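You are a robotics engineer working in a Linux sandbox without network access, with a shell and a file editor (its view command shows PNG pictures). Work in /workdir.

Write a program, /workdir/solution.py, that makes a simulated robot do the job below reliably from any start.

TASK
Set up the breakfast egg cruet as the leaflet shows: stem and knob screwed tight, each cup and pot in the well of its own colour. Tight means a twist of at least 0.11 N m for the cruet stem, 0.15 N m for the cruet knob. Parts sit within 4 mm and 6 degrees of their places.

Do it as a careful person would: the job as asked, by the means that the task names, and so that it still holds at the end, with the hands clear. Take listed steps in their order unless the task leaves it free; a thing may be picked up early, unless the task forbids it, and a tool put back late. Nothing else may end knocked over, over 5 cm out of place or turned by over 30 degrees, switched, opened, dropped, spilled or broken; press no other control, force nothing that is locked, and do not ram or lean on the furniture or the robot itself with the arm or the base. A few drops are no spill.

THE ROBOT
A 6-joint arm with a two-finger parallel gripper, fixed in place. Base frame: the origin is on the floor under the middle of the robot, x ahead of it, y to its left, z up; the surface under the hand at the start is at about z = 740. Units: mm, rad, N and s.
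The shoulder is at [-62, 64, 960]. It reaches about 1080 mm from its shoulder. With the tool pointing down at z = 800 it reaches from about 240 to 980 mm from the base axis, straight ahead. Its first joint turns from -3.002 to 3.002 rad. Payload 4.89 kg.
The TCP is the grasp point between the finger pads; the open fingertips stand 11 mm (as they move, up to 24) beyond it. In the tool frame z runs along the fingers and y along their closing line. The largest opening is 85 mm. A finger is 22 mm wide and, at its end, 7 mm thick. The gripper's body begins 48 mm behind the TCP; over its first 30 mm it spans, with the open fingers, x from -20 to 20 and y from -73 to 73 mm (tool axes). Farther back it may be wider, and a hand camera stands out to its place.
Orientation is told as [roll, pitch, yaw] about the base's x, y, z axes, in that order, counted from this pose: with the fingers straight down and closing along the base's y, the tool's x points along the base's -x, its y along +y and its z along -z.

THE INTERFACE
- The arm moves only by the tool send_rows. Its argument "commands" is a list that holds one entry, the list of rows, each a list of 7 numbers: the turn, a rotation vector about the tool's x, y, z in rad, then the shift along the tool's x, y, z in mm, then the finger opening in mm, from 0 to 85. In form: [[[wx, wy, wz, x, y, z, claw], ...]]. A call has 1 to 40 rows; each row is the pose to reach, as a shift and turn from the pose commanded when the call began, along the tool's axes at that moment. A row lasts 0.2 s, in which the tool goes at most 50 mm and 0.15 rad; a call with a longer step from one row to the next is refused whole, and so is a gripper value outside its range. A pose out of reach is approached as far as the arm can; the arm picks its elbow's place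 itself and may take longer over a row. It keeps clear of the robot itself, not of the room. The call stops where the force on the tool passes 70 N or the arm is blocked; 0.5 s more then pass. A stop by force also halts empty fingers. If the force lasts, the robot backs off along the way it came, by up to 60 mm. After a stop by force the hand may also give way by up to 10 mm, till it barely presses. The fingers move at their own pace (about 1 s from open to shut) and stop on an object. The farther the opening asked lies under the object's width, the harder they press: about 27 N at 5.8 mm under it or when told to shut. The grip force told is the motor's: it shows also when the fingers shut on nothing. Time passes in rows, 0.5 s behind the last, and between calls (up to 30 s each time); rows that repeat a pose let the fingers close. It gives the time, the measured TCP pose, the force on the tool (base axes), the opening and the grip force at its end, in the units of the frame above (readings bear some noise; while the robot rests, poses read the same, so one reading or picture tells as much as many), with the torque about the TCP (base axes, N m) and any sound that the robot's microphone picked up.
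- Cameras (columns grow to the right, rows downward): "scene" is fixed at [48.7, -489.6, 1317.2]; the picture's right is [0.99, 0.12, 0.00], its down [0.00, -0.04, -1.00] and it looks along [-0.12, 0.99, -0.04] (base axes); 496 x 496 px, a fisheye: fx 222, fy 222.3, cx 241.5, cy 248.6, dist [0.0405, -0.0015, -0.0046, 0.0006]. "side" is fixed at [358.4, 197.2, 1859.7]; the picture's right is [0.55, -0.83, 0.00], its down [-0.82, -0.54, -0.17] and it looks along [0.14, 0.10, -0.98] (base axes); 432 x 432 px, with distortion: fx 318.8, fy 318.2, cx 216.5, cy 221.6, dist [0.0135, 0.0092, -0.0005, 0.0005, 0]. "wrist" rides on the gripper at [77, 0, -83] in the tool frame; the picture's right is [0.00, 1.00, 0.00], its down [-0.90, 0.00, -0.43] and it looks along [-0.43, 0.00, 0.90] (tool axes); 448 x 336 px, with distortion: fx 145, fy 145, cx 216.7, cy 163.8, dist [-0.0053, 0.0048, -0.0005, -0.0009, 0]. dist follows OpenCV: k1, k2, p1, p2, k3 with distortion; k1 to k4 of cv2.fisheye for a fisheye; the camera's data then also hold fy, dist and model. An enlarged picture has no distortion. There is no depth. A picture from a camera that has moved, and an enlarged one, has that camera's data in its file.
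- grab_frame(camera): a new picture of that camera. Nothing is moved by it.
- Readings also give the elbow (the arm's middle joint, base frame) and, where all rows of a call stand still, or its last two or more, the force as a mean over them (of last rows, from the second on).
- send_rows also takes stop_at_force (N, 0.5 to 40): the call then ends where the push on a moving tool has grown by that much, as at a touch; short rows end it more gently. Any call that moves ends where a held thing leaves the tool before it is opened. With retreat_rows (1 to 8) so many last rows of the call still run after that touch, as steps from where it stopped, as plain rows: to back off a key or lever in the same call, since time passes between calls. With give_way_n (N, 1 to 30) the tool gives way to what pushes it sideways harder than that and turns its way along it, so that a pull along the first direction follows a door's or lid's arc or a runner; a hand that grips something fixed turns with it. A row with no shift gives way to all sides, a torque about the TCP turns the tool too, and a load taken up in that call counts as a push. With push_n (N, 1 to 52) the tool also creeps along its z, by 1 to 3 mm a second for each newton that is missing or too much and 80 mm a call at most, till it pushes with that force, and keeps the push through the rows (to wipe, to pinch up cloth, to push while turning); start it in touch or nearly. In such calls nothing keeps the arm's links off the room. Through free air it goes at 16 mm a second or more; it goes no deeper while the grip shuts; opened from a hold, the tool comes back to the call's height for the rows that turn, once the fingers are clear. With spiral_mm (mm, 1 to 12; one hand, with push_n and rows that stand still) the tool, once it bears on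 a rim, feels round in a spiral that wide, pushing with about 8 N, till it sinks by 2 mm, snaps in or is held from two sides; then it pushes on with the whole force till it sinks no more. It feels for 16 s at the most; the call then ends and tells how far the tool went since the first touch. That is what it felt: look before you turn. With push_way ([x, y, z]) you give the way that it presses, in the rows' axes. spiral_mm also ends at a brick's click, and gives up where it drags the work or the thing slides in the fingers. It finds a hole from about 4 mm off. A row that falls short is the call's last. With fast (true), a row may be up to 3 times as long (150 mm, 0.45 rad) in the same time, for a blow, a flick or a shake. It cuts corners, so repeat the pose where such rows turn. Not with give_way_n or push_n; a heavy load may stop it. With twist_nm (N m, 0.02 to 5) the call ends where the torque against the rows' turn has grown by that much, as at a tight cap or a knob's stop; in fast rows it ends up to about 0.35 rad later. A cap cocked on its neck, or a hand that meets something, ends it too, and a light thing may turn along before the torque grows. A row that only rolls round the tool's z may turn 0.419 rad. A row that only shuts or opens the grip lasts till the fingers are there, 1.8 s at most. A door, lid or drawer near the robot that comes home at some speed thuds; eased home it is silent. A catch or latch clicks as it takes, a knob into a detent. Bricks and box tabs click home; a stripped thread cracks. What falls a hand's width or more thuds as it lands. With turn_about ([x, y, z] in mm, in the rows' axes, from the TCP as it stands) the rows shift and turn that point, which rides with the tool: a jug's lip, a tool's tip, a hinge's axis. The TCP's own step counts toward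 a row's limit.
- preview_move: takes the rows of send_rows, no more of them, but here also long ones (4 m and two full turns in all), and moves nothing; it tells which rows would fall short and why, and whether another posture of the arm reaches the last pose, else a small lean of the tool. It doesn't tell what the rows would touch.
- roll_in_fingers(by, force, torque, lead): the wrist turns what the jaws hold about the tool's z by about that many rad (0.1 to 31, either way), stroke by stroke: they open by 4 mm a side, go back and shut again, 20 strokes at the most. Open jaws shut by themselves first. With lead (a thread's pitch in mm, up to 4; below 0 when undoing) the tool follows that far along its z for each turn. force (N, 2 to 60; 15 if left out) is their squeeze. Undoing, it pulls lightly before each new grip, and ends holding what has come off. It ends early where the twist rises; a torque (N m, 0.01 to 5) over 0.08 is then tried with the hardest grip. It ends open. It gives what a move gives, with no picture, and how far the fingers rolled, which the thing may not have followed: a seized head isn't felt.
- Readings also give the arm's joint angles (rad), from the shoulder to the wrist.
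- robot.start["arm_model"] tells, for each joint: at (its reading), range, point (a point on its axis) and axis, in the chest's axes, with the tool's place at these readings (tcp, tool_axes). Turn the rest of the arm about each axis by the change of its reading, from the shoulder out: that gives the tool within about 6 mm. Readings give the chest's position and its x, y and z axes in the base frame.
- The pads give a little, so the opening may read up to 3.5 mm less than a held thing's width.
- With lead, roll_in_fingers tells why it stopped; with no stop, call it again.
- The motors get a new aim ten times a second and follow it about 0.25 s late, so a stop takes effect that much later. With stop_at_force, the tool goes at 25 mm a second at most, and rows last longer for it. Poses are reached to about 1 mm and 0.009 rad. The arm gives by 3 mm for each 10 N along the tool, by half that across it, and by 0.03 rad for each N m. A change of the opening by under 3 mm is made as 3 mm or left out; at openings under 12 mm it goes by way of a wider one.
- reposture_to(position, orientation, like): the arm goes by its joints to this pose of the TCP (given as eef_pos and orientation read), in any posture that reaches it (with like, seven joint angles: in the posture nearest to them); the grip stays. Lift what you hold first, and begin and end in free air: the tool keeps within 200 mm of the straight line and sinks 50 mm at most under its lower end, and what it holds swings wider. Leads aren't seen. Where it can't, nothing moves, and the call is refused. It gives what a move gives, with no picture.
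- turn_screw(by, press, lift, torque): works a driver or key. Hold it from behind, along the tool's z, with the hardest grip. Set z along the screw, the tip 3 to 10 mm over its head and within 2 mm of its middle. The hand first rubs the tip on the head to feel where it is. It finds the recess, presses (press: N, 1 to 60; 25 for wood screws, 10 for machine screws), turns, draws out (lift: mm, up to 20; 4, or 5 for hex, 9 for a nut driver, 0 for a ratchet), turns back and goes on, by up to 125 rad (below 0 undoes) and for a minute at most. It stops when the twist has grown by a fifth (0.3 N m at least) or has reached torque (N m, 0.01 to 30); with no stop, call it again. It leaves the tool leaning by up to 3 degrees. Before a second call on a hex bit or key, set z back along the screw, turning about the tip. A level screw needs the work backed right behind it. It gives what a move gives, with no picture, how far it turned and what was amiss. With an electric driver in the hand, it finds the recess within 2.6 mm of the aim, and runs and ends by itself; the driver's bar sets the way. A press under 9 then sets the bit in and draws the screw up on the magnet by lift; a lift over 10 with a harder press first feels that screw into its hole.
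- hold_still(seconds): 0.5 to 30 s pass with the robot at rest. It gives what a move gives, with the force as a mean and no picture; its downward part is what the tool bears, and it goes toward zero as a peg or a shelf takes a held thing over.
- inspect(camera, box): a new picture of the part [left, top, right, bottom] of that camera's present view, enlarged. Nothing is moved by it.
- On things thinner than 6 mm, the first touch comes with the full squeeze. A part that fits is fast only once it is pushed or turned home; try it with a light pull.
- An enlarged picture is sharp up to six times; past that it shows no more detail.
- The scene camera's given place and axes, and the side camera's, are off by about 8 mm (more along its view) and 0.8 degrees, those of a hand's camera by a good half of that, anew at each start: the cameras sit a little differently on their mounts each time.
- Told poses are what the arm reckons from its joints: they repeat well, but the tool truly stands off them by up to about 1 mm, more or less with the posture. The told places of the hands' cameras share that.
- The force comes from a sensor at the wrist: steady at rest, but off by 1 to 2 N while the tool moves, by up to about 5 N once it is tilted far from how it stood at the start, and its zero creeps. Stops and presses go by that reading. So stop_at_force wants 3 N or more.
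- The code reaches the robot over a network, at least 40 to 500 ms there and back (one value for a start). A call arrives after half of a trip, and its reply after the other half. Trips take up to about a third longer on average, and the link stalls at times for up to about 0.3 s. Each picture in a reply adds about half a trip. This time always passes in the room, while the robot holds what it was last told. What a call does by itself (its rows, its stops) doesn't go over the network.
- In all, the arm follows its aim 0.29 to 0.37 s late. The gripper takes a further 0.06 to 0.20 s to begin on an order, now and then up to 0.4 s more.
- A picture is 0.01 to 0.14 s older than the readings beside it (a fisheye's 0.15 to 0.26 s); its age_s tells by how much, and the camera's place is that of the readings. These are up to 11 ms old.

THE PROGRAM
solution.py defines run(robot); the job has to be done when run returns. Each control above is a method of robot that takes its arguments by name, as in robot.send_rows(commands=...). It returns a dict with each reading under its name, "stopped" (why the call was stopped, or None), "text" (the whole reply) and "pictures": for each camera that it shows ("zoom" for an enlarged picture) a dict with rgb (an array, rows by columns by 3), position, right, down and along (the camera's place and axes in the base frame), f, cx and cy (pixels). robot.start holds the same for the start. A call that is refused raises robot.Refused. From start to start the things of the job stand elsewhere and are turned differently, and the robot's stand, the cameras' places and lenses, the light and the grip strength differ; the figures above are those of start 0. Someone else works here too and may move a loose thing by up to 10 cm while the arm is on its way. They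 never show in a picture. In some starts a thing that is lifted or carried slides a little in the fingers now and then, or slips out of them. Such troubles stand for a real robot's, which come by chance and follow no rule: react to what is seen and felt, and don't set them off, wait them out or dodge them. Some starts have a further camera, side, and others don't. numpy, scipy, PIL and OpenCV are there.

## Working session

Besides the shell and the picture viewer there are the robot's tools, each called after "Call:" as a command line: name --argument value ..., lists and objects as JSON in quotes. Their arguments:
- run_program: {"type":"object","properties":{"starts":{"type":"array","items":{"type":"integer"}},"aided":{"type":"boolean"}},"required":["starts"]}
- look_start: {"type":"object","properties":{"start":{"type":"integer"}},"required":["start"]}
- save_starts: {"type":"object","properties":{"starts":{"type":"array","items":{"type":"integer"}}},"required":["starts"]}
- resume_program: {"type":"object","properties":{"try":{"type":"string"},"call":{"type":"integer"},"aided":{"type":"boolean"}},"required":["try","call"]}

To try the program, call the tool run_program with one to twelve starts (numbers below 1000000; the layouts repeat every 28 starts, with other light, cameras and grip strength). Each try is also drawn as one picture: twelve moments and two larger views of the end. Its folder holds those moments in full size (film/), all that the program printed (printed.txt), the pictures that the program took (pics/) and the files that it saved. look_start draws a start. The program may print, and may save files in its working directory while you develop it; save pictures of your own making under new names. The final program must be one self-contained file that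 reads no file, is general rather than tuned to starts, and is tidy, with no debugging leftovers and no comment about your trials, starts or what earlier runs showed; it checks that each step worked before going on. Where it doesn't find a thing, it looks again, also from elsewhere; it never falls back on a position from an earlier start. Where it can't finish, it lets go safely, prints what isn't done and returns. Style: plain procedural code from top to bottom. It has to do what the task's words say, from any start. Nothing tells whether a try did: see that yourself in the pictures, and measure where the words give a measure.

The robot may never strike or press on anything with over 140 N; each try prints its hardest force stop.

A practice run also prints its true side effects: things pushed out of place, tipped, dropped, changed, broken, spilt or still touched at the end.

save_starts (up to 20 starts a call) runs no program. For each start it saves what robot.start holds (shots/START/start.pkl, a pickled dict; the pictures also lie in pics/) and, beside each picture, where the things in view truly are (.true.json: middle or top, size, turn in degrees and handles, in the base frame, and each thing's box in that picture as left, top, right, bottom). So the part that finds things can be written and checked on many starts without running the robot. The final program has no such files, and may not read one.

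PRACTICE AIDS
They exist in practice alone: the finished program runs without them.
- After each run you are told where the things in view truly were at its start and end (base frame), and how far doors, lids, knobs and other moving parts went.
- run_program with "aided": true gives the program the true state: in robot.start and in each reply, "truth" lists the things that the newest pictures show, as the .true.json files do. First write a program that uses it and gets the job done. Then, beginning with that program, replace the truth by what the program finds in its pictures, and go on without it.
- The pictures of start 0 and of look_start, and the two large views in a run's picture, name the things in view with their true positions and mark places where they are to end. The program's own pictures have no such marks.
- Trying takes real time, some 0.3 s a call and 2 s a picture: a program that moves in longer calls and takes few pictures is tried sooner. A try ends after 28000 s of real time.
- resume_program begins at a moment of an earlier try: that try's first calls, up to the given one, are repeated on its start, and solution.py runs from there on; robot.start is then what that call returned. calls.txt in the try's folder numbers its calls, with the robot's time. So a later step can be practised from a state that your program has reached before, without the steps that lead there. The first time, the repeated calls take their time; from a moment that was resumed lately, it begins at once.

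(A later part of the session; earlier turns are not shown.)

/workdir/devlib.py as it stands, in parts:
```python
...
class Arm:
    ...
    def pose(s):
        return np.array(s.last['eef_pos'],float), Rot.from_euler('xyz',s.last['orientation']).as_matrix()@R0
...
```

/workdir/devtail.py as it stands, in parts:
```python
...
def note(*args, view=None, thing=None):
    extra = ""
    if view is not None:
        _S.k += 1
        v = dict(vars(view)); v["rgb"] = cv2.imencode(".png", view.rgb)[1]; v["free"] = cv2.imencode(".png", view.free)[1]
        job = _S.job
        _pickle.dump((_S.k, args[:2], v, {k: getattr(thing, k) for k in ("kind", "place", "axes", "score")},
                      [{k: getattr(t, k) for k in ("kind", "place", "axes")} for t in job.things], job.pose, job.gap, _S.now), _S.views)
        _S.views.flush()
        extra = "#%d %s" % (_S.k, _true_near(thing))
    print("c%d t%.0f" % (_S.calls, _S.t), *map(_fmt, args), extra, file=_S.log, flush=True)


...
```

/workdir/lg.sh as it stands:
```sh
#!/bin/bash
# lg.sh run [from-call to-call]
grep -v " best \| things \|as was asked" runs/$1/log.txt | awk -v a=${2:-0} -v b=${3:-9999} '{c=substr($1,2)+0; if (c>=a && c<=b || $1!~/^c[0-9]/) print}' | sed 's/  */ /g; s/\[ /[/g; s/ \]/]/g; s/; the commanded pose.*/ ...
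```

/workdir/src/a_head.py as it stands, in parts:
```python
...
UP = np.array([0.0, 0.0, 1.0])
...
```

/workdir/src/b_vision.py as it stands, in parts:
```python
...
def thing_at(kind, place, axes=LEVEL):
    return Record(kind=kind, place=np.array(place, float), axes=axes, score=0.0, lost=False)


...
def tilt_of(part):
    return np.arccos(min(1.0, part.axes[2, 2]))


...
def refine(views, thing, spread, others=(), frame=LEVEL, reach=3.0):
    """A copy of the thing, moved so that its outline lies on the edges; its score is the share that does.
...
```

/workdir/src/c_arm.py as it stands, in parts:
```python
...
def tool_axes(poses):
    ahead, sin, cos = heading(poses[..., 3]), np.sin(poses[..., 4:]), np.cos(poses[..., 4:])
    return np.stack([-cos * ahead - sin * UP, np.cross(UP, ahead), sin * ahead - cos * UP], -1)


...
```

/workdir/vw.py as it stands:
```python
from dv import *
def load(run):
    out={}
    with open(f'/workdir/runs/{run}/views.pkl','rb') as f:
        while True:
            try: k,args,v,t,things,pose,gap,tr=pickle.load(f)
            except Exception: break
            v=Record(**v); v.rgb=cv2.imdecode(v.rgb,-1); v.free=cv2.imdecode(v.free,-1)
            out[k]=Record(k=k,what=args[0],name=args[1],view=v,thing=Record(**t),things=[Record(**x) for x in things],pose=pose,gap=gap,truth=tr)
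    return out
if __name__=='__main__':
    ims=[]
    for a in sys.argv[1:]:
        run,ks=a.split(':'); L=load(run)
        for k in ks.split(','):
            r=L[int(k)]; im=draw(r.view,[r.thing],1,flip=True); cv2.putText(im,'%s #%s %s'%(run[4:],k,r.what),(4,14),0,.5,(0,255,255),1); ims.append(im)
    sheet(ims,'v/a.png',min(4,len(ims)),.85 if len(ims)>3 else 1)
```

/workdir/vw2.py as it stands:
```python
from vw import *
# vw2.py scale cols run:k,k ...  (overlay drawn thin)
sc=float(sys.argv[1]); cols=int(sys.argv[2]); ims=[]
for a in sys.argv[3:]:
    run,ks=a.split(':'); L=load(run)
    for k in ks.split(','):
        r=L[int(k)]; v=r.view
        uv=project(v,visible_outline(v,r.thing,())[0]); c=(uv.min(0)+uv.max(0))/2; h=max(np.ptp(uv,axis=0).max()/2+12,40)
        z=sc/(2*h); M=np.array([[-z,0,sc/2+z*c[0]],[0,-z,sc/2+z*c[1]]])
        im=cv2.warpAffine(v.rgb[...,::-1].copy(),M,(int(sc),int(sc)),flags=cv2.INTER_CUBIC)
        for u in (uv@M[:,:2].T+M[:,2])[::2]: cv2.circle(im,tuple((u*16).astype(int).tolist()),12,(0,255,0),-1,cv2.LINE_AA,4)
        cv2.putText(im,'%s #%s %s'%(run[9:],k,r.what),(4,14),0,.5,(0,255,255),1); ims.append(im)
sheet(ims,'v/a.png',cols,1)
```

Call:
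run_program --starts '[60,63,65,68,69,71,72,75,76,77,79,80]' --aided true

```text
start 60: the program ran to its end; ended at 127 s after 58 calls; force stops 0; side effects: ec stem is still touched; picture: runs/019_start60/film.png
truly, at the start (base frame, mm): cruet base middle [504.0, 276.0, 755.0], turned -143.0 degrees; spoon ring middle [881.0, 246.0, 750.0], turned 56.0 degrees; red egg cup middle [321.0, 454.0, 763.0], turned -93.0 degrees; boiled egg middle [844.0, 153.0, 768.0], turned 132.0 degrees; egg spoon middle [336.0, 735.0, 812.0], turned -56.0 degrees; yellow egg cup middle [201.0, 523.0, 763.0], turned 57.0 degrees; boiled egg middle [520.0, 86.0, 768.0], turned 149.0 degrees; egg spoon middle [366.0, 690.0, 812.0], turned -56.0 degrees; green egg cup middle [427.0, 434.0, 763.0], turned -37.0 degrees; boiled egg middle [867.0, 27.0, 768.0], turned 33.0 degrees; egg spoon middle [397.0, 646.0, 812.0], turned -56.0 degrees; blue egg cup middle [112.0, 550.0, 763.0], turned 139.0 degrees; boiled egg middle [939.0, 147.0, 768.0], turned 139.0 degrees; egg spoon middle [427.0, 601.0, 812.0], turned -56.0 degrees; salt pot middle [549.0, 784.0, 770.0], turned 30.0 degrees; pepper pot middle [135.0, 412.0, 770.0], turned -142.0 degrees
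truly, at the end (base frame, mm): cruet base middle [504.0, 276.0, 755.0], turned -143.0 degrees; spoon ring middle [881.0, 246.0, 750.0], turned 56.0 degrees; red egg cup middle [321.0, 454.0, 763.0], turned -93.0 degrees; boiled egg middle [844.0, 153.0, 768.0], turned 132.0 degrees; egg spoon middle [336.0, 735.0, 812.0], turned -56.0 degrees; yellow egg cup middle [201.0, 523.0, 763.0], turned 57.0 degrees; boiled egg middle [520.0, 86.0, 768.0], turned 149.0 degrees; egg spoon middle [366.0, 690.0, 812.0], turned -56.0 degrees; green egg cup middle [427.0, 434.0, 763.0], turned -37.0 degrees; boiled egg middle [867.0, 27.0, 768.0], turned 33.0 degrees; egg spoon middle [397.0, 646.0, 812.0], turned -56.0 degrees; blue egg cup middle [112.0, 550.0, 763.0], turned 139.0 degrees; boiled egg middle [939.0, 147.0, 768.0], turned 139.0 degrees; egg spoon middle [427.0, 601.0, 812.0], turned -56.0 degrees; salt pot middle [549.0, 784.0, 770.0], turned 30.0 degrees; pepper pot middle [135.0, 412.0, 770.0], turned -142.0 degrees
s")} for t in job.things], job.pose, job.gap, _S.now), _S.views)
                  ^^^^^^^^^^^^^^^^^^^^^^^^^^^^^^^^^^^^^^^^^^^^^^^^^^^^^^^^^^^^^^^^^^^^^^^^^^^^^^^^^^^^^^^^^^^^^^^^^^^^^^^^^^^^^^^^^^
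_pickle.PicklingError: Can't pickle <class '<run_path>.Record'>: import of module '<run_path>' failed

start 63: the program ran to its end; ended at 143 s after 56 calls; force stops 0; side effects: ec stem is still touched; picture: runs/019_start63/film.png
truly, at the start (base frame, mm): cruet base middle [541.0, 211.0, 755.0], turned -134.0 degrees; spoon ring middle [846.0, 276.0, 750.0], turned -34.0 degrees; red egg cup middle [525.0, 423.0, 763.0], turned 116.0 degrees; boiled egg middle [690.0, -3.0, 768.0], turned 161.0 degrees; egg spoon middle [366.0, 638.0, 812.0], turned -24.0 degrees; yellow egg cup middle [394.0, 338.0, 763.0], turned -42.0 degrees; boiled egg middle [600.0, 35.0, 768.0], turned -72.0 degrees; egg spoon middle [416.0, 616.0, 812.0], turned -24.0 degrees; green egg cup middle [240.0, 469.0, 763.0], turned -131.0 degrees; boiled egg middle [777.0, 357.0, 768.0], turned 175.0 degrees; egg spoon middle [465.0, 594.0, 812.0], turned -24.0 degrees; blue egg cup middle [335.0, 443.0, 763.0], turned -24.0 degrees; boiled egg middle [835.0, 54.0, 768.0], turned -34.0 degrees; egg spoon middle [515.0, 572.0, 812.0], turned -24.0 degrees; salt pot middle [309.0, 561.0, 770.0], turned 139.0 degrees; pepper pot middle [427.0, 471.0, 770.0], turned 49.0 degrees
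truly, at the end (base frame, mm): cruet base middle [541.0, 211.0, 755.0], turned -134.0 degrees; spoon ring middle [846.0, 276.0, 750.0], turned -34.0 degrees; red egg cup middle [525.0, 423.0, 763.0], turned 116.0 degrees; boiled egg middle [690.0, -3.0, 768.0], turned 161.0 degrees; egg spoon middle [366.0, 638.0, 812.0], turned -24.0 degrees; yellow egg cup middle [394.0, 338.0, 763.0], turned -42.0 degrees; boiled egg middle [600.0, 35.0, 768.0], turned -72.0 degrees; egg spoon middle [416.0, 616.0, 812.0], turned -24.0 degrees; green egg cup middle [240.0, 469.0, 763.0], turned -131.0 degrees; boiled egg middle [777.0, 357.0, 768.0], turned 175.0 degrees; egg spoon middle [465.0, 594.0, 812.0], turned -24.0 degrees; blue egg cup middle [335.0, 443.0, 763.0], turned -24.0 degrees; boiled egg middle [835.0, 54.0, 768.0], turned -34.0 degrees; egg spoon middle [515.0, 572.0, 812.0], turned -24.0 degrees; salt pot middle [309.0, 561.0, 770.0], turned 139.0 degrees; pepper pot middle [427.0, 471.0, 770.0], turned 49.0 degrees
s")} for t in job.things], job.pose, job.gap, _S.now), _S.views)
                  ^^^^^^^^^^^^^^^^^^^^^^^^^^^^^^^^^^^^^^^^^^^^^^^^^^^^^^^^^^^^^^^^^^^^^^^^^^^^^^^^^^^^^^^^^^^^^^^^^^^^^^^^^^^^^^^^^^
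_pickle.PicklingError: Can't pickle <class '<run_path>.Record'>: import of module '<run_path>' failed

start 65: the program ran to its end; ended at 143 s after 58 calls; force stops 0; side effects: ec stem is still touched; picture: runs/019_start65/film.png
truly, at the start (base frame, mm): cruet base middle [431.0, 333.0, 755.0], turned -30.0 degrees; spoon ring middle [815.0, 363.0, 750.0], turned -65.0 degrees; red egg cup middle [215.0, 729.0, 763.0], turned -178.0 degrees; boiled egg middle [622.0, 387.0, 768.0], turned 34.0 degrees; egg spoon middle [331.0, 747.0, 812.0], turned -45.0 degrees; yellow egg cup middle [409.0, 816.0, 763.0], turned 8.0 degrees; boiled egg middle [790.0, 92.0, 768.0], turned -147.0 degrees; egg spoon middle [369.0, 709.0, 812.0], turned -45.0 degrees; green egg cup middle [340.0, 557.0, 763.0], turned -37.0 degrees; boiled egg middle [874.0, 259.0, 768.0], turned 51.0 degrees; egg spoon middle [407.0, 671.0, 812.0], turned -45.0 degrees; blue egg cup middle [541.0, 496.0, 763.0], turned 171.0 degrees; boiled egg middle [560.0, 46.0, 768.0], turned 124.0 degrees; egg spoon middle [446.0, 633.0, 812.0], turned -45.0 degrees; salt pot middle [56.0, 609.0, 770.0], turned 136.0 degrees; pepper pot middle [264.0, 526.0, 770.0], turned -175.0 degrees
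truly, at the end (base frame, mm): cruet base middle [431.0, 333.0, 755.0], turned -30.0 degrees; spoon ring middle [815.0, 363.0, 750.0], turned -65.0 degrees; red egg cup middle [215.0, 729.0, 763.0], turned -178.0 degrees; boiled egg middle [622.0, 387.0, 768.0], turned 34.0 degrees; egg spoon middle [331.0, 747.0, 812.0], turned -45.0 degrees; yellow egg cup middle [409.0, 816.0, 763.0], turned 8.0 degrees; boiled egg middle [790.0, 92.0, 768.0], turned -147.0 degrees; egg spoon middle [369.0, 709.0, 812.0], turned -45.0 degrees; green egg cup middle [340.0, 557.0, 763.0], turned -37.0 degrees; boiled egg middle [874.0, 259.0, 768.0], turned 51.0 degrees; egg spoon middle [407.0, 671.0, 812.0], turned -45.0 degrees; blue egg cup middle [541.0, 496.0, 763.0], turned 171.0 degrees; boiled egg middle [560.0, 46.0, 768.0], turned 124.0 degrees; egg spoon middle [446.0, 633.0, 812.0], turned -45.0 degrees; salt pot middle [56.0, 609.0, 770.0], turned 136.0 degrees; pepper pot middle [264.0, 526.0, 770.0], turned -175.0 degrees
s")} for t in job.things], job.pose, job.gap, _S.now), _S.views)
                  ^^^^^^^^^^^^^^^^^^^^^^^^^^^^^^^^^^^^^^^^^^^^^^^^^^^^^^^^^^^^^^^^^^^^^^^^^^^^^^^^^^^^^^^^^^^^^^^^^^^^^^^^^^^^^^^^^^
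_pickle.PicklingError: Can't pickle <class '<run_path>.Record'>: import of module '<run_path>' failed

start 68: the program ran to its end; ended at 175 s after 78 calls; force stops 0; side effects: ec stem is still touched; picture: runs/019_start68/film.png
truly, at the start (base frame, mm): cruet base middle [564.0, 312.0, 755.0], turned 47.0 degrees; spoon ring middle [748.0, 261.0, 750.0], turned 153.0 degrees; red egg cup middle [376.0, 330.0, 763.0], turned 64.0 degrees; boiled egg middle [1004.0, 160.0, 768.0], turned -49.0 degrees; egg spoon middle [450.0, 623.0, 812.0], turned -47.0 degrees; yellow egg cup middle [377.0, 476.0, 763.0], turned 74.0 degrees; boiled egg middle [616.0, 98.0, 768.0], turned -84.0 degrees; egg spoon middle [487.0, 583.0, 812.0], turned -47.0 degrees; green egg cup middle [309.0, 392.0, 763.0], turned -37.0 degrees; boiled egg middle [891.0, -11.0, 768.0], turned 25.0 degrees; egg spoon middle [524.0, 544.0, 812.0], turned -47.0 degrees; blue egg cup middle [438.0, 404.0, 763.0], turned 98.0 degrees; boiled egg middle [909.0, 153.0, 768.0], turned 46.0 degrees; egg spoon middle [561.0, 505.0, 812.0], turned -47.0 degrees; salt pot middle [242.0, 499.0, 770.0], turned -67.0 degrees; pepper pot middle [322.0, 642.0, 770.0], turned -112.0 degrees
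truly, at the end (base frame, mm): cruet base middle [564.0, 312.0, 755.0], turned 47.0 degrees; spoon ring middle [748.0, 261.0, 750.0], turned 153.0 degrees; red egg cup middle [376.0, 330.0, 763.0], turned 64.0 degrees; boiled egg middle [1004.0, 160.0, 768.0], turned -49.0 degrees; egg spoon middle [450.0, 623.0, 812.0], turned -47.0 degrees; yellow egg cup middle [377.0, 476.0, 763.0], turned 74.0 degrees; boiled egg middle [616.0, 98.0, 768.0], turned -84.0 degrees; egg spoon middle [487.0, 583.0, 812.0], turned -47.0 degrees; green egg cup middle [309.0, 392.0, 763.0], turned -37.0 degrees; boiled egg middle [891.0, -11.0, 768.0], turned 25.0 degrees; egg spoon middle [524.0, 544.0, 812.0], turned -47.0 degrees; blue egg cup middle [438.0, 404.0, 763.0], turned 98.0 degrees; boiled egg middle [909.0, 153.0, 768.0], turned 46.0 degrees; egg spoon middle [561.0, 505.0, 812.0], turned -47.0 degrees; salt pot middle [242.0, 499.0, 770.0], turned -67.0 degrees; pepper pot middle [322.0, 642.0, 770.0], turned -112.0 degrees
s")} for t in job.things], job.pose, job.gap, _S.now), _S.views)
                  ^^^^^^^^^^^^^^^^^^^^^^^^^^^^^^^^^^^^^^^^^^^^^^^^^^^^^^^^^^^^^^^^^^^^^^^^^^^^^^^^^^^^^^^^^^^^^^^^^^^^^^^^^^^^^^^^^^
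_pickle.PicklingError: Can't pickle <class '<run_path>.Record'>: import of module '<run_path>' failed

start 69: the program ran to its end; ended at 129 s after 58 calls; force stops 0; side effects: ec stem is still touched; picture: runs/019_start69/film.png
truly, at the start (base frame, mm): cruet base middle [499.0, -47.0, 755.0], turned -63.0 degrees; spoon ring middle [730.0, -169.0, 750.0], turned -150.0 degrees; red egg cup middle [623.0, 280.0, 763.0], turned 162.0 degrees; boiled egg middle [663.0, -531.0, 768.0], turned 134.0 degrees; egg spoon middle [784.0, 246.0, 812.0], turned -93.0 degrees; yellow egg cup middle [376.0, 226.0, 763.0], turned 124.0 degrees; boiled egg middle [394.0, -457.0, 768.0], turned 80.0 degrees; egg spoon middle [781.0, 192.0, 812.0], turned -93.0 degrees; green egg cup middle [821.0, 401.0, 763.0], turned 69.0 degrees; boiled egg middle [736.0, -36.0, 768.0], turned -161.0 degrees; egg spoon middle [778.0, 138.0, 812.0], turned -93.0 degrees; blue egg cup middle [683.0, 145.0, 763.0], turned 0.0 degrees; boiled egg middle [795.0, -409.0, 768.0], turned 72.0 degrees; egg spoon middle [775.0, 85.0, 812.0], turned -93.0 degrees; salt pot middle [695.0, 309.0, 770.0], turned -172.0 degrees; pepper pot middle [524.0, 194.0, 770.0], turned 86.0 degrees
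truly, at the end (base frame, mm): cruet base middle [499.0, -47.0, 755.0], turned -63.0 degrees; spoon ring middle [730.0, -169.0, 750.0], turned -150.0 degrees; red egg cup middle [623.0, 280.0, 763.0], turned 162.0 degrees; boiled egg middle [663.0, -531.0, 768.0], turned 134.0 degrees; egg spoon middle [784.0, 246.0, 812.0], turned -93.0 degrees; yellow egg cup middle [376.0, 226.0, 763.0], turned 124.0 degrees; boiled egg middle [394.0, -457.0, 768.0], turned 80.0 degrees; egg spoon middle [781.0, 192.0, 812.0], turned -93.0 degrees; green egg cup middle [821.0, 401.0, 763.0], turned 69.0 degrees; boiled egg middle [736.0, -36.0, 768.0], turned -161.0 degrees; egg spoon middle [778.0, 138.0, 812.0], turned -93.0 degrees; blue egg cup middle [683.0, 145.0, 763.0], turned 0.0 degrees; boiled egg middle [795.0, -409.0, 768.0], turned 72.0 degrees; salt pot middle [695.0, 309.0, 770.0], turned -172.0 degrees; pepper pot middle [524.0, 194.0, 770.0], turned 86.0 degrees; cruet stem middle [498.0, -47.0, 843.0], turned 122.0 degrees
s")} for t in job.things], job.pose, job.gap, _S.now), _S.views)
                  ^^^^^^^^^^^^^^^^^^^^^^^^^^^^^^^^^^^^^^^^^^^^^^^^^^^^^^^^^^^^^^^^^^^^^^^^^^^^^^^^^^^^^^^^^^^^^^^^^^^^^^^^^^^^^^^^^^
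_pickle.PicklingError: Can't pickle <class '<run_path>.Record'>: import of module '<run_path>' failed

start 71: the program ran to its end; ended at 139 s after 58 calls; force stops 0; side effects: ec stem is still touched; picture: runs/019_start71/film.png
truly, at the start (base frame, mm): cruet base middle [518.0, 309.0, 755.0], turned -42.0 degrees; spoon ring middle [954.0, 105.0, 750.0], turned 45.0 degrees; red egg cup middle [333.0, 411.0, 763.0], turned -89.0 degrees; boiled egg middle [685.0, 474.0, 768.0], turned 174.0 degrees; egg spoon middle [323.0, 665.0, 812.0], turned -39.0 degrees; yellow egg cup middle [247.0, 517.0, 763.0], turned -68.0 degrees; boiled egg middle [701.0, 118.0, 768.0], turned -147.0 degrees; egg spoon middle [365.0, 631.0, 812.0], turned -39.0 degrees; green egg cup middle [522.0, 510.0, 763.0], turned 12.0 degrees; boiled egg middle [780.0, 347.0, 768.0], turned -75.0 degrees; egg spoon middle [407.0, 598.0, 812.0], turned -39.0 degrees; blue egg cup middle [242.0, 718.0, 763.0], turned 111.0 degrees; boiled egg middle [851.0, 280.0, 768.0], turned 74.0 degrees; egg spoon middle [449.0, 564.0, 812.0], turned -39.0 degrees; salt pot middle [110.0, 584.0, 770.0], turned -143.0 degrees; pepper pot middle [412.0, 788.0, 770.0], turned -18.0 degrees
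truly, at the end (base frame, mm): cruet base middle [518.0, 309.0, 755.0], turned -42.0 degrees; spoon ring middle [954.0, 105.0, 750.0], turned 45.0 degrees; red egg cup middle [333.0, 411.0, 763.0], turned -89.0 degrees; boiled egg middle [685.0, 474.0, 768.0], turned 174.0 degrees; egg spoon middle [323.0, 665.0, 812.0], turned -39.0 degrees; yellow egg cup middle [247.0, 517.0, 763.0], turned -68.0 degrees; boiled egg middle [701.0, 118.0, 768.0], turned -147.0 degrees; egg spoon middle [365.0, 631.0, 812.0], turned -39.0 degrees; green egg cup middle [522.0, 510.0, 763.0], turned 12.0 degrees; boiled egg middle [780.0, 347.0, 768.0], turned -75.0 degrees; egg spoon middle [407.0, 598.0, 812.0], turned -39.0 degrees; blue egg cup middle [242.0, 718.0, 763.0], turned 111.0 degrees; boiled egg middle [851.0, 280.0, 768.0], turned 74.0 degrees; egg spoon middle [449.0, 564.0, 812.0], turned -39.0 degrees; salt pot middle [110.0, 584.0, 770.0], turned -143.0 degrees; pepper pot middle [412.0, 788.0, 770.0], turned -18.0 degrees
s")} for t in job.things], job.pose, job.gap, _S.now), _S.views)
                  ^^^^^^^^^^^^^^^^^^^^^^^^^^^^^^^^^^^^^^^^^^^^^^^^^^^^^^^^^^^^^^^^^^^^^^^^^^^^^^^^^^^^^^^^^^^^^^^^^^^^^^^^^^^^^^^^^^
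_pickle.PicklingError: Can't pickle <class '<run_path>.Record'>: import of module '<run_path>' failed

start 72: the program ran to its end; ended at 135 s after 59 calls; force stops 0; side effects: ec stem is still touched; picture: runs/019_start72/film.png
truly, at the start (base frame, mm): cruet base middle [550.0, 319.0, 755.0], turned -143.0 degrees; spoon ring middle [943.0, 266.0, 750.0], turned 172.0 degrees; red egg cup middle [465.0, 505.0, 763.0], turned 15.0 degrees; boiled egg middle [724.0, -19.0, 768.0], turned 76.0 degrees; egg spoon middle [417.0, 682.0, 812.0], turned -37.0 degrees; yellow egg cup middle [333.0, 524.0, 763.0], turned -155.0 degrees; boiled egg middle [809.0, 295.0, 768.0], turned 50.0 degrees; egg spoon middle [460.0, 649.0, 812.0], turned -37.0 degrees; green egg cup middle [278.0, 719.0, 763.0], turned -8.0 degrees; boiled egg middle [798.0, 12.0, 768.0], turned 107.0 degrees; egg spoon middle [503.0, 616.0, 812.0], turned -37.0 degrees; blue egg cup middle [226.0, 562.0, 763.0], turned 71.0 degrees; boiled egg middle [964.0, 112.0, 768.0], turned 67.0 degrees; egg spoon middle [546.0, 583.0, 812.0], turned -37.0 degrees; salt pot middle [584.0, 812.0, 770.0], turned 176.0 degrees; pepper pot middle [320.0, 644.0, 770.0], turned -99.0 degrees
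truly, at the end (base frame, mm): cruet base middle [550.0, 319.0, 755.0], turned -143.0 degrees; spoon ring middle [943.0, 266.0, 750.0], turned 172.0 degrees; red egg cup middle [465.0, 505.0, 763.0], turned 15.0 degrees; boiled egg middle [724.0, -19.0, 768.0], turned 76.0 degrees; egg spoon middle [417.0, 682.0, 812.0], turned -37.0 degrees; yellow egg cup middle [333.0, 524.0, 763.0], turned -155.0 degrees; boiled egg middle [809.0, 295.0, 768.0], turned 50.0 degrees; egg spoon middle [460.0, 649.0, 812.0], turned -37.0 degrees; green egg cup middle [278.0, 719.0, 763.0], turned -8.0 degrees; boiled egg middle [798.0, 12.0, 768.0], turned 107.0 degrees; egg spoon middle [503.0, 616.0, 812.0], turned -37.0 degrees; blue egg cup middle [226.0, 562.0, 763.0], turned 71.0 degrees; boiled egg middle [964.0, 112.0, 768.0], turned 67.0 degrees; egg spoon middle [546.0, 583.0, 812.0], turned -37.0 degrees; salt pot middle [584.0, 812.0, 770.0], turned 176.0 degrees; pepper pot middle [320.0, 644.0, 770.0], turned -99.0 degrees
s")} for t in job.things], job.pose, job.gap, _S.now), _S.views)
                  ^^^^^^^^^^^^^^^^^^^^^^^^^^^^^^^^^^^^^^^^^^^^^^^^^^^^^^^^^^^^^^^^^^^^^^^^^^^^^^^^^^^^^^^^^^^^^^^^^^^^^^^^^^^^^^^^^^
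_pickle.PicklingError: Can't pickle <class '<run_path>.Record'>: import of module '<run_path>' failed

start 75: the program ran to its end; ended at 195 s after 83 calls; force stops 0; side effects: ec stem is still touched; picture: runs/019_start75/film.png
truly, at the start (base frame, mm): cruet base middle [627.0, 282.0, 755.0], turned -154.0 degrees; spoon ring middle [901.0, 245.0, 750.0], turned -26.0 degrees; red egg cup middle [392.0, 404.0, 763.0], turned 7.0 degrees; boiled egg middle [843.0, -170.0, 768.0], turned 60.0 degrees; egg spoon middle [498.0, 641.0, 812.0], turned -45.0 degrees; yellow egg cup middle [473.0, 755.0, 763.0], turned -162.0 degrees; boiled egg middle [688.0, 42.0, 768.0], turned -79.0 degrees; egg spoon middle [536.0, 603.0, 812.0], turned -45.0 degrees; green egg cup middle [256.0, 393.0, 763.0], turned 52.0 degrees; boiled egg middle [787.0, -34.0, 768.0], turned 17.0 degrees; egg spoon middle [574.0, 564.0, 812.0], turned -45.0 degrees; blue egg cup middle [253.0, 502.0, 763.0], turned 127.0 degrees; boiled egg middle [1013.0, 62.0, 768.0], turned -172.0 degrees; egg spoon middle [612.0, 526.0, 812.0], turned -45.0 degrees; salt pot middle [471.0, 442.0, 770.0], turned 9.0 degrees; pepper pot middle [595.0, 657.0, 770.0], turned 97.0 degrees
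truly, at the end (base frame, mm): cruet base middle [627.0, 282.0, 755.0], turned -154.0 degrees; spoon ring middle [901.0, 245.0, 750.0], turned -26.0 degrees; red egg cup middle [392.0, 404.0, 763.0], turned 7.0 degrees; boiled egg middle [843.0, -170.0, 768.0], turned 60.0 degrees; egg spoon middle [498.0, 641.0, 812.0], turned -45.0 degrees; yellow egg cup middle [473.0, 755.0, 763.0], turned -162.0 degrees; boiled egg middle [688.0, 42.0, 768.0], turned -79.0 degrees; egg spoon middle [536.0, 603.0, 812.0], turned -45.0 degrees; green egg cup middle [256.0, 393.0, 763.0], turned 52.0 degrees; boiled egg middle [787.0, -34.0, 768.0], turned 17.0 degrees; egg spoon middle [574.0, 564.0, 812.0], turned -45.0 degrees; blue egg cup middle [253.0, 502.0, 763.0], turned 127.0 degrees; boiled egg middle [1013.0, 62.0, 768.0], turned -172.0 degrees; egg spoon middle [612.0, 526.0, 812.0], turned -45.0 degrees; salt pot middle [471.0, 442.0, 770.0], turned 9.0 degrees; pepper pot middle [595.0, 657.0, 770.0], turned 97.0 degrees
s")} for t in job.things], job.pose, job.gap, _S.now), _S.views)
                  ^^^^^^^^^^^^^^^^^^^^^^^^^^^^^^^^^^^^^^^^^^^^^^^^^^^^^^^^^^^^^^^^^^^^^^^^^^^^^^^^^^^^^^^^^^^^^^^^^^^^^^^^^^^^^^^^^^
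_pickle.PicklingError: Can't pickle <class '<run_path>.Record'>: import of module '<run_path>' failed

start 76: the program ran to its end; ended at 133 s after 57 calls; force stops 0; side effects: ec stem is still touched; picture: runs/019_start76/film.png
truly, at the start (base frame, mm): cruet base middle [549.0, 276.0, 755.0], turned 32.0 degrees; spoon ring middle [869.0, 270.0, 750.0], turned -35.0 degrees; red egg cup middle [403.0, 522.0, 763.0], turned 64.0 degrees; boiled egg middle [751.0, 408.0, 768.0], turned -106.0 degrees; egg spoon middle [455.0, 715.0, 812.0], turned -46.0 degrees; yellow egg cup middle [313.0, 635.0, 763.0], turned -170.0 degrees; boiled egg middle [624.0, 100.0, 768.0], turned -45.0 degrees; egg spoon middle [492.0, 676.0, 812.0], turned -46.0 degrees; green egg cup middle [409.0, 382.0, 763.0], turned -131.0 degrees; boiled egg middle [908.0, 128.0, 768.0], turned 70.0 degrees; egg spoon middle [529.0, 637.0, 812.0], turned -46.0 degrees; blue egg cup middle [614.0, 511.0, 763.0], turned 87.0 degrees; boiled egg middle [763.0, -40.0, 768.0], turned 173.0 degrees; egg spoon middle [566.0, 598.0, 812.0], turned -46.0 degrees; salt pot middle [486.0, 547.0, 770.0], turned -78.0 degrees; pepper pot middle [242.0, 715.0, 770.0], turned -16.0 degrees
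truly, at the end (base frame, mm): cruet base middle [549.0, 276.0, 755.0], turned 32.0 degrees; spoon ring middle [869.0, 270.0, 750.0], turned -35.0 degrees; red egg cup middle [403.0, 522.0, 763.0], turned 64.0 degrees; boiled egg middle [751.0, 408.0, 768.0], turned -106.0 degrees; egg spoon middle [455.0, 715.0, 812.0], turned -46.0 degrees; yellow egg cup middle [313.0, 635.0, 763.0], turned -170.0 degrees; boiled egg middle [624.0, 100.0, 768.0], turned -45.0 degrees; egg spoon middle [492.0, 676.0, 812.0], turned -46.0 degrees; green egg cup middle [409.0, 382.0, 763.0], turned -131.0 degrees; boiled egg middle [908.0, 128.0, 768.0], turned 70.0 degrees; egg spoon middle [529.0, 637.0, 812.0], turned -46.0 degrees; blue egg cup middle [614.0, 511.0, 763.0], turned 87.0 degrees; boiled egg middle [763.0, -40.0, 768.0], turned 173.0 degrees; egg spoon middle [566.0, 598.0, 812.0], turned -46.0 degrees; salt pot middle [486.0, 547.0, 770.0], turned -78.0 degrees; pepper pot middle [242.0, 715.0, 770.0], turned -16.0 degrees
s")} for t in job.things], job.pose, job.gap, _S.now), _S.views)
                  ^^^^^^^^^^^^^^^^^^^^^^^^^^^^^^^^^^^^^^^^^^^^^^^^^^^^^^^^^^^^^^^^^^^^^^^^^^^^^^^^^^^^^^^^^^^^^^^^^^^^^^^^^^^^^^^^^^
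_pickle.PicklingError: Can't pickle <class '<run_path>.Record'>: import of module '<run_path>' failed

start 77: the program ran to its end; ended at 194 s after 79 calls; force stops 0; side effects: ec stem is still touched; picture: runs/019_start77/film.png
truly, at the start (base frame, mm): cruet base middle [581.0, 285.0, 755.0], turned 48.0 degrees; spoon ring middle [906.0, 233.0, 750.0], turned 141.0 degrees; red egg cup middle [306.0, 282.0, 763.0], turned 10.0 degrees; boiled egg middle [607.0, 113.0, 768.0], turned 26.0 degrees; egg spoon middle [388.0, 739.0, 812.0], turned -46.0 degrees; yellow egg cup middle [303.0, 689.0, 763.0], turned -58.0 degrees; boiled egg middle [1000.0, 198.0, 768.0], turned 57.0 degrees; egg spoon middle [425.0, 700.0, 812.0], turned -46.0 degrees; green egg cup middle [431.0, 344.0, 763.0], turned -66.0 degrees; boiled egg middle [880.0, -70.0, 768.0], turned 52.0 degrees; egg spoon middle [463.0, 661.0, 812.0], turned -46.0 degrees; blue egg cup middle [590.0, 498.0, 763.0], turned 33.0 degrees; boiled egg middle [668.0, -25.0, 768.0], turned 4.0 degrees; egg spoon middle [500.0, 622.0, 812.0], turned -46.0 degrees; salt pot middle [413.0, 552.0, 770.0], turned 14.0 degrees; pepper pot middle [210.0, 561.0, 770.0], turned -27.0 degrees
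truly, at the end (base frame, mm): cruet base middle [581.0, 285.0, 755.0], turned 48.0 degrees; spoon ring middle [906.0, 233.0, 750.0], turned 141.0 degrees; red egg cup middle [306.0, 282.0, 763.0], turned 10.0 degrees; boiled egg middle [607.0, 113.0, 768.0], turned 26.0 degrees; egg spoon middle [388.0, 739.0, 812.0], turned -46.0 degrees; yellow egg cup middle [303.0, 689.0, 763.0], turned -58.0 degrees; boiled egg middle [1000.0, 198.0, 768.0], turned 57.0 degrees; egg spoon middle [425.0, 700.0, 812.0], turned -46.0 degrees; green egg cup middle [431.0, 344.0, 763.0], turned -66.0 degrees; boiled egg middle [880.0, -70.0, 768.0], turned 52.0 degrees; egg spoon middle [463.0, 661.0, 812.0], turned -46.0 degrees; blue egg cup middle [590.0, 498.0, 763.0], turned 33.0 degrees; boiled egg middle [668.0, -25.0, 768.0], turned 4.0 degrees; egg spoon middle [500.0, 622.0, 812.0], turned -46.0 degrees; salt pot middle [413.0, 552.0, 770.0], turned 14.0 degrees; pepper pot middle [210.0, 561.0, 770.0], turned -27.0 degrees
s")} for t in job.things], job.pose, job.gap, _S.now), _S.views)
                  ^^^^^^^^^^^^^^^^^^^^^^^^^^^^^^^^^^^^^^^^^^^^^^^^^^^^^^^^^^^^^^^^^^^^^^^^^^^^^^^^^^^^^^^^^^^^^^^^^^^^^^^^^^^^^^^^^^
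_pickle.PicklingError: Can't pickle <class '<run_path>.Record'>: import of module '<run_path>' failed

start 79: the program ran to its end; ended at 125 s after 58 calls; force stops 0; side effects: ec stem is still touched; picture: runs/019_start79/film.png
truly, at the start (base frame, mm): cruet base middle [472.0, 325.0, 755.0], turned 65.0 degrees; spoon ring middle [781.0, 375.0, 750.0], turned -48.0 degrees; red egg cup middle [391.0, 499.0, 763.0], turned -78.0 degrees; boiled egg middle [885.0, 35.0, 768.0], turned 6.0 degrees; egg spoon middle [416.0, 743.0, 812.0], turned -45.0 degrees; yellow egg cup middle [307.0, 759.0, 763.0], turned -49.0 degrees; boiled egg middle [652.0, 190.0, 768.0], turned -14.0 degrees; egg spoon middle [454.0, 705.0, 812.0], turned -45.0 degrees; green egg cup middle [680.0, 428.0, 763.0], turned 30.0 degrees; boiled egg middle [685.0, 47.0, 768.0], turned -56.0 degrees; egg spoon middle [492.0, 667.0, 812.0], turned -45.0 degrees; blue egg cup middle [620.0, 545.0, 763.0], turned 71.0 degrees; boiled egg middle [959.0, 231.0, 768.0], turned 120.0 degrees; egg spoon middle [530.0, 628.0, 812.0], turned -45.0 degrees; salt pot middle [278.0, 508.0, 770.0], turned -122.0 degrees; pepper pot middle [571.0, 766.0, 770.0], turned -121.0 degrees
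truly, at the end (base frame, mm): cruet base middle [472.0, 325.0, 755.0], turned 65.0 degrees; spoon ring middle [781.0, 375.0, 750.0], turned -48.0 degrees; red egg cup middle [391.0, 499.0, 763.0], turned -78.0 degrees; boiled egg middle [885.0, 35.0, 768.0], turned 6.0 degrees; egg spoon middle [416.0, 743.0, 812.0], turned -45.0 degrees; yellow egg cup middle [307.0, 759.0, 763.0], turned -49.0 degrees; boiled egg middle [652.0, 190.0, 768.0], turned -14.0 degrees; egg spoon middle [454.0, 705.0, 812.0], turned -45.0 degrees; green egg cup middle [680.0, 428.0, 763.0], turned 30.0 degrees; boiled egg middle [685.0, 47.0, 768.0], turned -56.0 degrees; egg spoon middle [492.0, 667.0, 812.0], turned -45.0 degrees; blue egg cup middle [620.0, 545.0, 763.0], turned 71.0 degrees; boiled egg middle [959.0, 231.0, 768.0], turned 120.0 degrees; egg spoon middle [530.0, 628.0, 812.0], turned -45.0 degrees; salt pot middle [278.0, 508.0, 770.0], turned -122.0 degrees; pepper pot middle [571.0, 766.0, 770.0], turned -121.0 degrees
s")} for t in job.things], job.pose, job.gap, _S.now), _S.views)
                  ^^^^^^^^^^^^^^^^^^^^^^^^^^^^^^^^^^^^^^^^^^^^^^^^^^^^^^^^^^^^^^^^^^^^^^^^^^^^^^^^^^^^^^^^^^^^^^^^^^^^^^^^^^^^^^^^^^
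_pickle.PicklingError: Can't pickle <class '<run_path>.Record'>: import of module '<run_path>' failed

start 80: the program ran to its end; ended at 142 s after 58 calls; force stops 0; side effects: ec stem is still touched; picture: runs/019_start80/film.png
truly, at the start (base frame, mm): cruet base middle [583.0, 280.0, 755.0], turned 42.0 degrees; spoon ring middle [1005.0, 345.0, 750.0], turned 96.0 degrees; red egg cup middle [693.0, 508.0, 763.0], turned 92.0 degrees; boiled egg middle [819.0, 332.0, 768.0], turned 174.0 degrees; egg spoon middle [470.0, 681.0, 812.0], turned -34.0 degrees; yellow egg cup middle [386.0, 424.0, 763.0], turned -81.0 degrees; boiled egg middle [1019.0, 107.0, 768.0], turned -126.0 degrees; egg spoon middle [515.0, 651.0, 812.0], turned -34.0 degrees; green egg cup middle [425.0, 791.0, 763.0], turned -179.0 degrees; boiled egg middle [737.0, 230.0, 768.0], turned -83.0 degrees; egg spoon middle [560.0, 620.0, 812.0], turned -34.0 degrees; blue egg cup middle [539.0, 443.0, 763.0], turned 131.0 degrees; boiled egg middle [746.0, 431.0, 768.0], turned -99.0 degrees; egg spoon middle [605.0, 590.0, 812.0], turned -34.0 degrees; salt pot middle [377.0, 692.0, 770.0], turned 46.0 degrees; pepper pot middle [461.0, 538.0, 770.0], turned 134.0 degrees
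truly, at the end (base frame, mm): cruet base middle [583.0, 280.0, 755.0], turned 42.0 degrees; spoon ring middle [1005.0, 345.0, 750.0], turned 96.0 degrees; red egg cup middle [693.0, 508.0, 763.0], turned 92.0 degrees; boiled egg middle [819.0, 332.0, 768.0], turned 174.0 degrees; egg spoon middle [470.0, 681.0, 812.0], turned -34.0 degrees; yellow egg cup middle [386.0, 424.0, 763.0], turned -81.0 degrees; boiled egg middle [1019.0, 107.0, 768.0], turned -126.0 degrees; egg spoon middle [515.0, 651.0, 812.0], turned -34.0 degrees; green egg cup middle [425.0, 791.0, 763.0], turned -179.0 degrees; boiled egg middle [737.0, 230.0, 768.0], turned -83.0 degrees; egg spoon middle [560.0, 620.0, 812.0], turned -34.0 degrees; blue egg cup middle [539.0, 443.0, 763.0], turned 131.0 degrees; boiled egg middle [746.0, 431.0, 768.0], turned -99.0 degrees; egg spoon middle [605.0, 590.0, 812.0], turned -34.0 degrees; salt pot middle [377.0, 692.0, 770.0], turned 46.0 degrees; pepper pot middle [461.0, 538.0, 770.0], turned 134.0 degrees
s")} for t in job.things], job.pose, job.gap, _S.now), _S.views)
                  ^^^^^^^^^^^^^^^^^^^^^^^^^^^^^^^^^^^^^^^^^^^^^^^^^^^^^^^^^^^^^^^^^^^^^^^^^^^^^^^^^^^^^^^^^^^^^^^^^^^^^^^^^^^^^^^^^^
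_pickle.PicklingError: Can't pickle <class '<run_path>.Record'>: import of module '<run_path>' failed
```

```bash
cd /workdir && sed -i 's/_pickle.dump((_S.k, args\[:2\], v,/_pickle.dump((_S.k, [_fmt(a) for a in args[:2]], v,/; s/for k in ("kind", "place", "axes")} for t in job.things\]/for k in ("kind", "place", "axes", "lost")} for t in others(job)]/' devtail.py && grep -n "pickle.dump" -A1 devtail.py; for s in 68 75 77; do ./lg.sh 019_start$s 40 | grep -v "^ \|Trace\|Pickl" | cut -c1-170; echo; done; grep -h "confirm\|taken\|hold" runs/019*/log.txt | grep "^c" | awk '{print $3}' | sort | uniq -c; grep -h "!!" runs/019*/log.txt | cut -c1-200
```

```text
34:        _pickle.dump((_S.k, [_fmt(a) for a in args[:2]], v, {k: getattr(thing, k) for k in ("kind", "place", "axes", "score")},
35-                      [{k: getattr(t, k) for k in ("kind", "place", "axes", "lost")} for t in others(job)], job.pose, job.gap, _S.now), _S.views)
c42 t70 board <leaflet [789.7 418.2 740] yaw 45.5 s 0.93> 
c42 t70 board <rack [505.4 562.3 740] yaw 133.3 s 0.74> 
c42 t70 board <tray [780.7 94 740] yaw 44.8 s 0.96> 
c45 t107 confirm stem <stem [726.2 -50.4 739.9] yaw 0.0 s 0.62> [0.53 0.35 -0.07] [-0.06 -0.06 0.13] #1 
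c51 t118 closed stem 22.00 [0.07 -0.12 0.25 0 0] [-0.4 -0.6 1] False 
c52 t118 taken stem <stem [726.2 -50.4 739.9] yaw 0.0 s 0.71> [-0.02 0.1 0] #2 
c52 t118 plan {np.int64(4): np.str_('travel'), np.int64(0): np.str_('travel'), np.int64(16): np.str_('travel'), np.int64(11): np.str_('travel')} 
c54 t122 !! send_rows heard: thud 
c56 t126 INJECTED travel stem [717.51 5.36 826.14] 0.00 
c57 t127 LOST stem 0.00 [718 4.7 914.4 0.2 0] 
c65 t145 close stem <stem [724 -32.1 739.9] yaw -69.5 s 0.73> 0.09 #3 
c65 t145 close2 stem #4 
c65 t145 close3 stem #5 
c67 t154 confirm stem <stem [724.1 -31.8 739.9] yaw -69.5 s 0.62> [0.27 0.41 -0.06] [-0.06 -0.08 0.14] #6 
c72 t163 closed stem 21.60 [-0.04 0.27 -0.06 0 0] [-0.8 -0.6 0.6] False 
c73 t163 taken stem <stem [724.2 -31.5 739.9] yaw -69.5 s 0.70> [-0.02 -0.01 0] #7 
c77 t174 hold stem 21.60 0.85 [0 -0.3 0] 0.80 [0 -0.2 -0.1] #8 

c78 t174 end; real seconds 629.28 cpu 58.75 

c49 t95 board <leaflet [839.1 435.3 740] yaw 47.2 s 0.89> 
c49 t95 board <rack [552.9 583.1 740] yaw 135.4 s 0.82> 
c49 t95 board <tray [851.5 95.7 740] yaw 45.1 s 0.97> 
c52 t134 confirm stem <stem [961.3 -46.8 739.9] yaw 0.0 s 0.65> [-0.15 0.22 -0.08] [-0.05 -0.14 0.18] #1 
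c59 t147 closed stem 22.10 [-0.28 -0.24 0.41 0 -0.01] [-0.1 -0.7 0] False 
c60 t147 taken stem <stem [961.2 -47.1 739.9] yaw 0.0 s 0.64> [0 -0.06 0] #2 
c60 t147 plan {np.int64(11): np.str_('travel'), np.int64(6): np.str_('travel'), np.int64(2): np.str_('travel'), np.int64(16): np.str_('lift')} 
c65 t161 hold stem 22.10 0.62 [0 0.1 0] 0.60 [0 0.1 0.7] #3 
c68 t168 lowered stem 0.22 [-0.5 0.17 0.22 0 0] [0.4 -0.1 0.7] 22.10 
c73 t175 confirm stem <stem [370.1 567.6 740] yaw 67.7 s 0.59> [-1.13 0.71 -0.02] [-0.04 -0.21 0.2] #4 
c77 t184 closed stem 22.10 [-0.22 1.06 0.1 0 0] [0.3 0 0.8] False 
c78 t184 taken stem <stem [369.6 568.2 740] yaw 67.7 s 0.53> [-0.17 -0.03 0] #5 
c82 t194 hold stem 22.10 0.69 [0 0 0] 0.71 [0 0 -1.2] SLID #6 

c83 t194 end; real seconds 712.04 cpu 58.24 

c42 t81 board <leaflet [718.8 527.9 740] yaw 38.8 s 0.94> 
c42 t81 board <rack [442.9 680.3 740] yaw 134.2 s 0.75> 
c42 t81 board <tray [780.8 165.9 740] yaw 45.0 s 0.97> 
c45 t119 confirm stem <stem [868.8 64.1 739.9] yaw 0.0 s 0.68> [0.1 0.5 -0.07] [-0.08 0.06 -0.03] #1 
c48 t126 closed stem 22.00 [0.06 -0.12 0.25 0 0] [0.3 0.4 0] False 
c49 t126 taken stem <stem [869.3 63.9 739.9] yaw 0.0 s 0.63> [-0.45 -0.04 0] #2 
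c49 t126 plan {np.int64(0): np.str_('lift'), np.int64(8): np.str_('travel'), np.int64(9): np.str_('travel'), np.int64(6): np.str_('travel')} 
c54 t136 INJECTED lift stem [869.26 64.11 805.33] 0.00 
c55 t138 LOST stem 0.00 [868.9 64.2 893.6 -0.13 0] 
c64 t159 close stem <stem [868.6 63.6 739.9] yaw -110.5 s 0.74> 0.28 #3 
c64 t159 close2 stem #4 
c64 t159 close3 stem #5 
c66 t168 confirm stem <stem [868.7 63.8 739.9] yaw -110.5 s 0.70> [0.23 0.53 -0.08] [-0.08 0.04 -0.04] #6 
c73 t181 closed stem 22.00 [-0.54 -0.24 -0.44 0 0.01] [1 0.6 0.6] False 
c74 t181 taken stem <stem [869.1 63.6 739.9] yaw -110.5 s 0.72> [-0.4 -0.03 0] #7 
c78 t193 hold stem 22.00 0.36 [0 0 0] 0.50 [0 0 12.4] SLID #8 

c79 t193 end; real seconds 631.92 cpu 55.39 

     15 confirm
     13 hold
     15 taken
c54 t122 !! send_rows heard: thud 
```

```bash
cd /workdir && sed -i 's/things=\[Record(\*\*x) for x in things\]/things=[Record(**{"lost":False,**x}) for x in things]/; s/thing=Record(\*\*t)/thing=Record(lost=False,**t)/' vw.py && python3 vw2.py 420 4 019_start77:7,8 019_start68:8 019_start75:6; grep -h " hold " runs/019*/log.txt | cut -c1-100; tail -3 runs/019_start77/truths.txt | grep -o "([^(]*stem[^)]*)"
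```

```text
c57 t126 hold stem 21.60 0.79 [0.  0.2 0. ] 0.75 [0.  0.2 0.2]  #3 
c55 t142 hold stem 21.60 0.81 [ 0.  -0.1  0. ] 0.78 [-0.  -0.1 -0.8]  #3 
c57 t142 hold stem 22.00 0.71 [0.  0.2 0. ] 0.73 [-0.   0.2  2.1] SLID #3 
c77 t174 hold stem 21.60 0.85 [-0.  -0.3  0. ] 0.80 [-0.  -0.2 -0.1]  #8 
c57 t128 hold stem 21.60 0.93 [0.  0.1 0. ] 0.84 [-0.   0.1  0.4]  #3 
c57 t138 hold stem 22.10 0.64 [-0.   0.2  0. ] 0.78 [-0.   0.2 -1.3] SLID #3 
c58 t134 hold stem 21.60 0.82 [ 0.  -0.2  0. ] 0.75 [-0.  -0.2 -0. ]  #3 
c65 t161 hold stem 22.10 0.62 [-0.   0.1  0. ] 0.60 [-0.   0.1  0.7]  #3 
c82 t194 hold stem 22.10 0.69 [ 0. -0.  0.] 0.71 [ 0.  -0.  -1.2] SLID #6 
c56 t132 hold stem 21.30 0.55 [-0. -0.  0.] 0.77 [-0.  -0.   6.4] SLID #3 
c78 t193 hold stem 22.00 0.36 [-0. -0.  0.] 0.50 [ 0.  -0.  12.4] SLID #8 
c57 t125 hold stem 22.00 0.79 [ 0.  -0.2  0. ] 0.83 [ 0.  -0.2 -1.1] SLID #3 
c57 t141 hold stem 21.50 0.90 [-0.  -0.1  0. ] 0.84 [ 0.  -0.1 -0.5]  #3 
```

View /workdir/v/a.png

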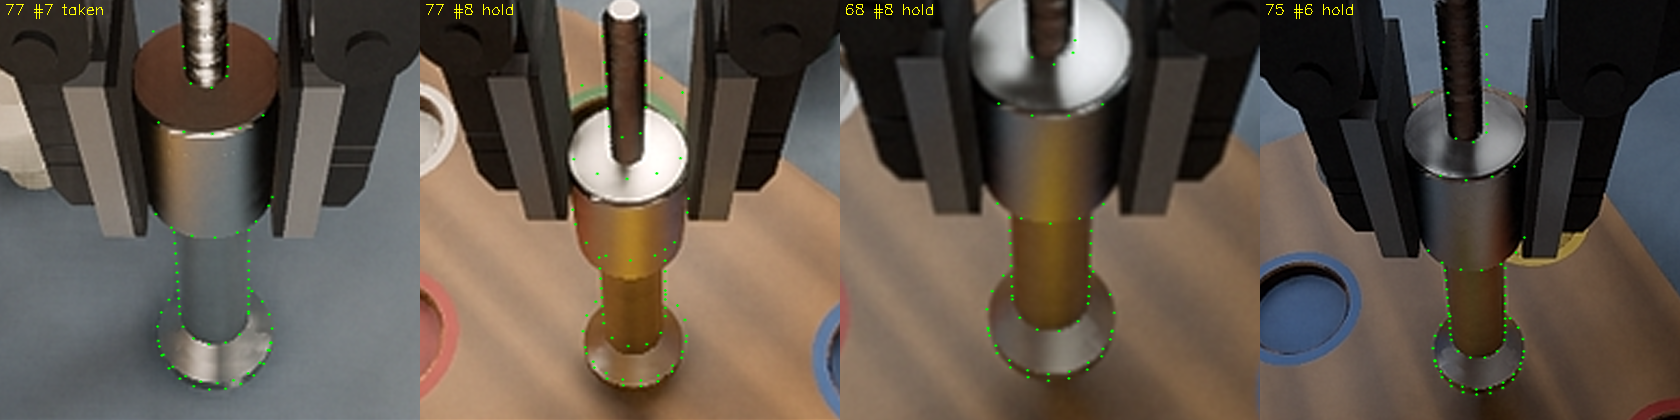

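```bash
cd /workdir && cat > t19.py <<'EOF'
from vw import *
for run,k,off in (('019_start77',8,12.4),('019_start76',3,6.4),('019_start65',3,2.1)):
    r=load(run)[k]; frame=tool_axes(np.r_[0,0,0,r.pose[3],0]); p0=r.thing.place+off*UP
    for sp in ([0,.3,1.5,0,0,0],[1,.3,1.5,0,.02,0]):
        fits=[refine([r.view],thing_at('stem',p0-s*UP,r.thing.axes),sp,frame=frame,reach=2.5) for s in range(0,30,3)]
        f=max(fits,key=lambda f:f.score)
        print(run,'%.2f'%f.score,(f.place-p0)@frame,'%.1f'%np.degrees(tilt_of(f)),[round(float(x.score),2) for x in fits])
EOF
python3 t19.py; awk '$1>=73 && $1<=78' runs/019_start77/full.txt | cut -c1-330
```

```text
019_start77 0.86 [-0.    0.01 18.33] 0.4 [0.37, 0.38, 0.4, 0.44, 0.58, 0.7, 0.86, 0.82, 0.58, 0.56]
019_start77 0.86 [-0.08  0.01 18.26] 0.3 [0.37, 0.4, 0.37, 0.45, 0.59, 0.68, 0.86, 0.85, 0.75, 0.56]
019_start76 0.85 [ 0.   -0.    6.41] 0.4 [0.59, 0.79, 0.82, 0.85, 0.59, 0.54, 0.46, 0.42, 0.38, 0.36]
019_start76 0.83 [ 0.85 -0.01  3.64] 0.4 [0.59, 0.83, 0.81, 0.8, 0.58, 0.54, 0.47, 0.43, 0.4, 0.35]
019_start65 0.78 [0.   0.1  2.16] 0.3 [0.75, 0.78, 0.57, 0.48, 0.45, 0.41, 0.36, 0.37, 0.35, 0.42]
019_start65 0.77 [-0.26  0.09  2.8 ] 0.5 [0.77, 0.77, 0.62, 0.49, 0.49, 0.44, 0.36, 0.36, 0.34, 0.42]
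73 send_rows {'commands': (2, [0.0, 0.0, 0.0, 0.0, 0.0, 0.0, 0.0])} -> time_s: 180.7 | eef_pos: [868.2, 63.6, 827.5] | orientation: [0.004, -0.005, -0.098] | wrist_force: [1.0, 0.6, 0.6] | mean force: [0.91, 0.44, 0.42] | ft_torque: [-0.07, 0.12, -0.01] | finger_gap: 22.0 | gripper_force: 29.0 | joint angles: [-0.089, 0.913, 0.0
74 inspect {'camera': 'wrist', 'box': [105, 143, 328, 310]} -> 1.99 times; it has an f, cx and cy of its own
75 send_rows {'commands': (6, [0.0, -0.0, -0.0, -0.12, 0.1, -25.0, 0.0]), 'stop_at_force': 12.0} -> time_s: 183.4 | eef_pos: [868.0, 63.5, 852.8] | orientation: [0.0, 0.002, -0.098] | wrist_force: [0.0, -0.1, -1.9] | ft_torque: [0.02, 0.01, -0.02] | finger_gap: 22.0 | gripper_force: 28.6 | joint angles: [-0.087, 0.892, 0.0, 1.02
76 send_rows {'commands': (20, [-0.0, -0.0, -1.99, 181.1, 142.22, -59.43, 0.0])} -> time_s: 188.4 | eef_pos: [700.8, 222.3, 911.5] | orientation: [0.002, 0.004, 1.89] | wrist_force: [1.0, -0.1, -1.4] | ft_torque: [0.03, 0.12, -0.02] | finger_gap: 22.0 | gripper_force: 28.8 | joint angles: [0.136, 0.527, 0.0, 1.501, 2.028, 1.576,
77 send_rows {'commands': (16, [0.0, -0.01, -1.28, -96.76, 93.23, 41.72, 0.0])} -> time_s: 192.6 | eef_pos: [582.2, 285.2, 870.5] | orientation: [-0.002, -0.002, -3.108] | wrist_force: [-0.3, 0.7, 2.4] | mean force: [0.08, 0.69, 1.2] | ft_torque: [-0.14, 0.1, -0.01] | finger_gap: 22.0 | gripper_force: 28.6 | joint angles: [0.271
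78 inspect {'camera': 'wrist', 'box': [86, 138, 346, 332]} -> 1.72 times; it has an f, cx and cy of its own
```

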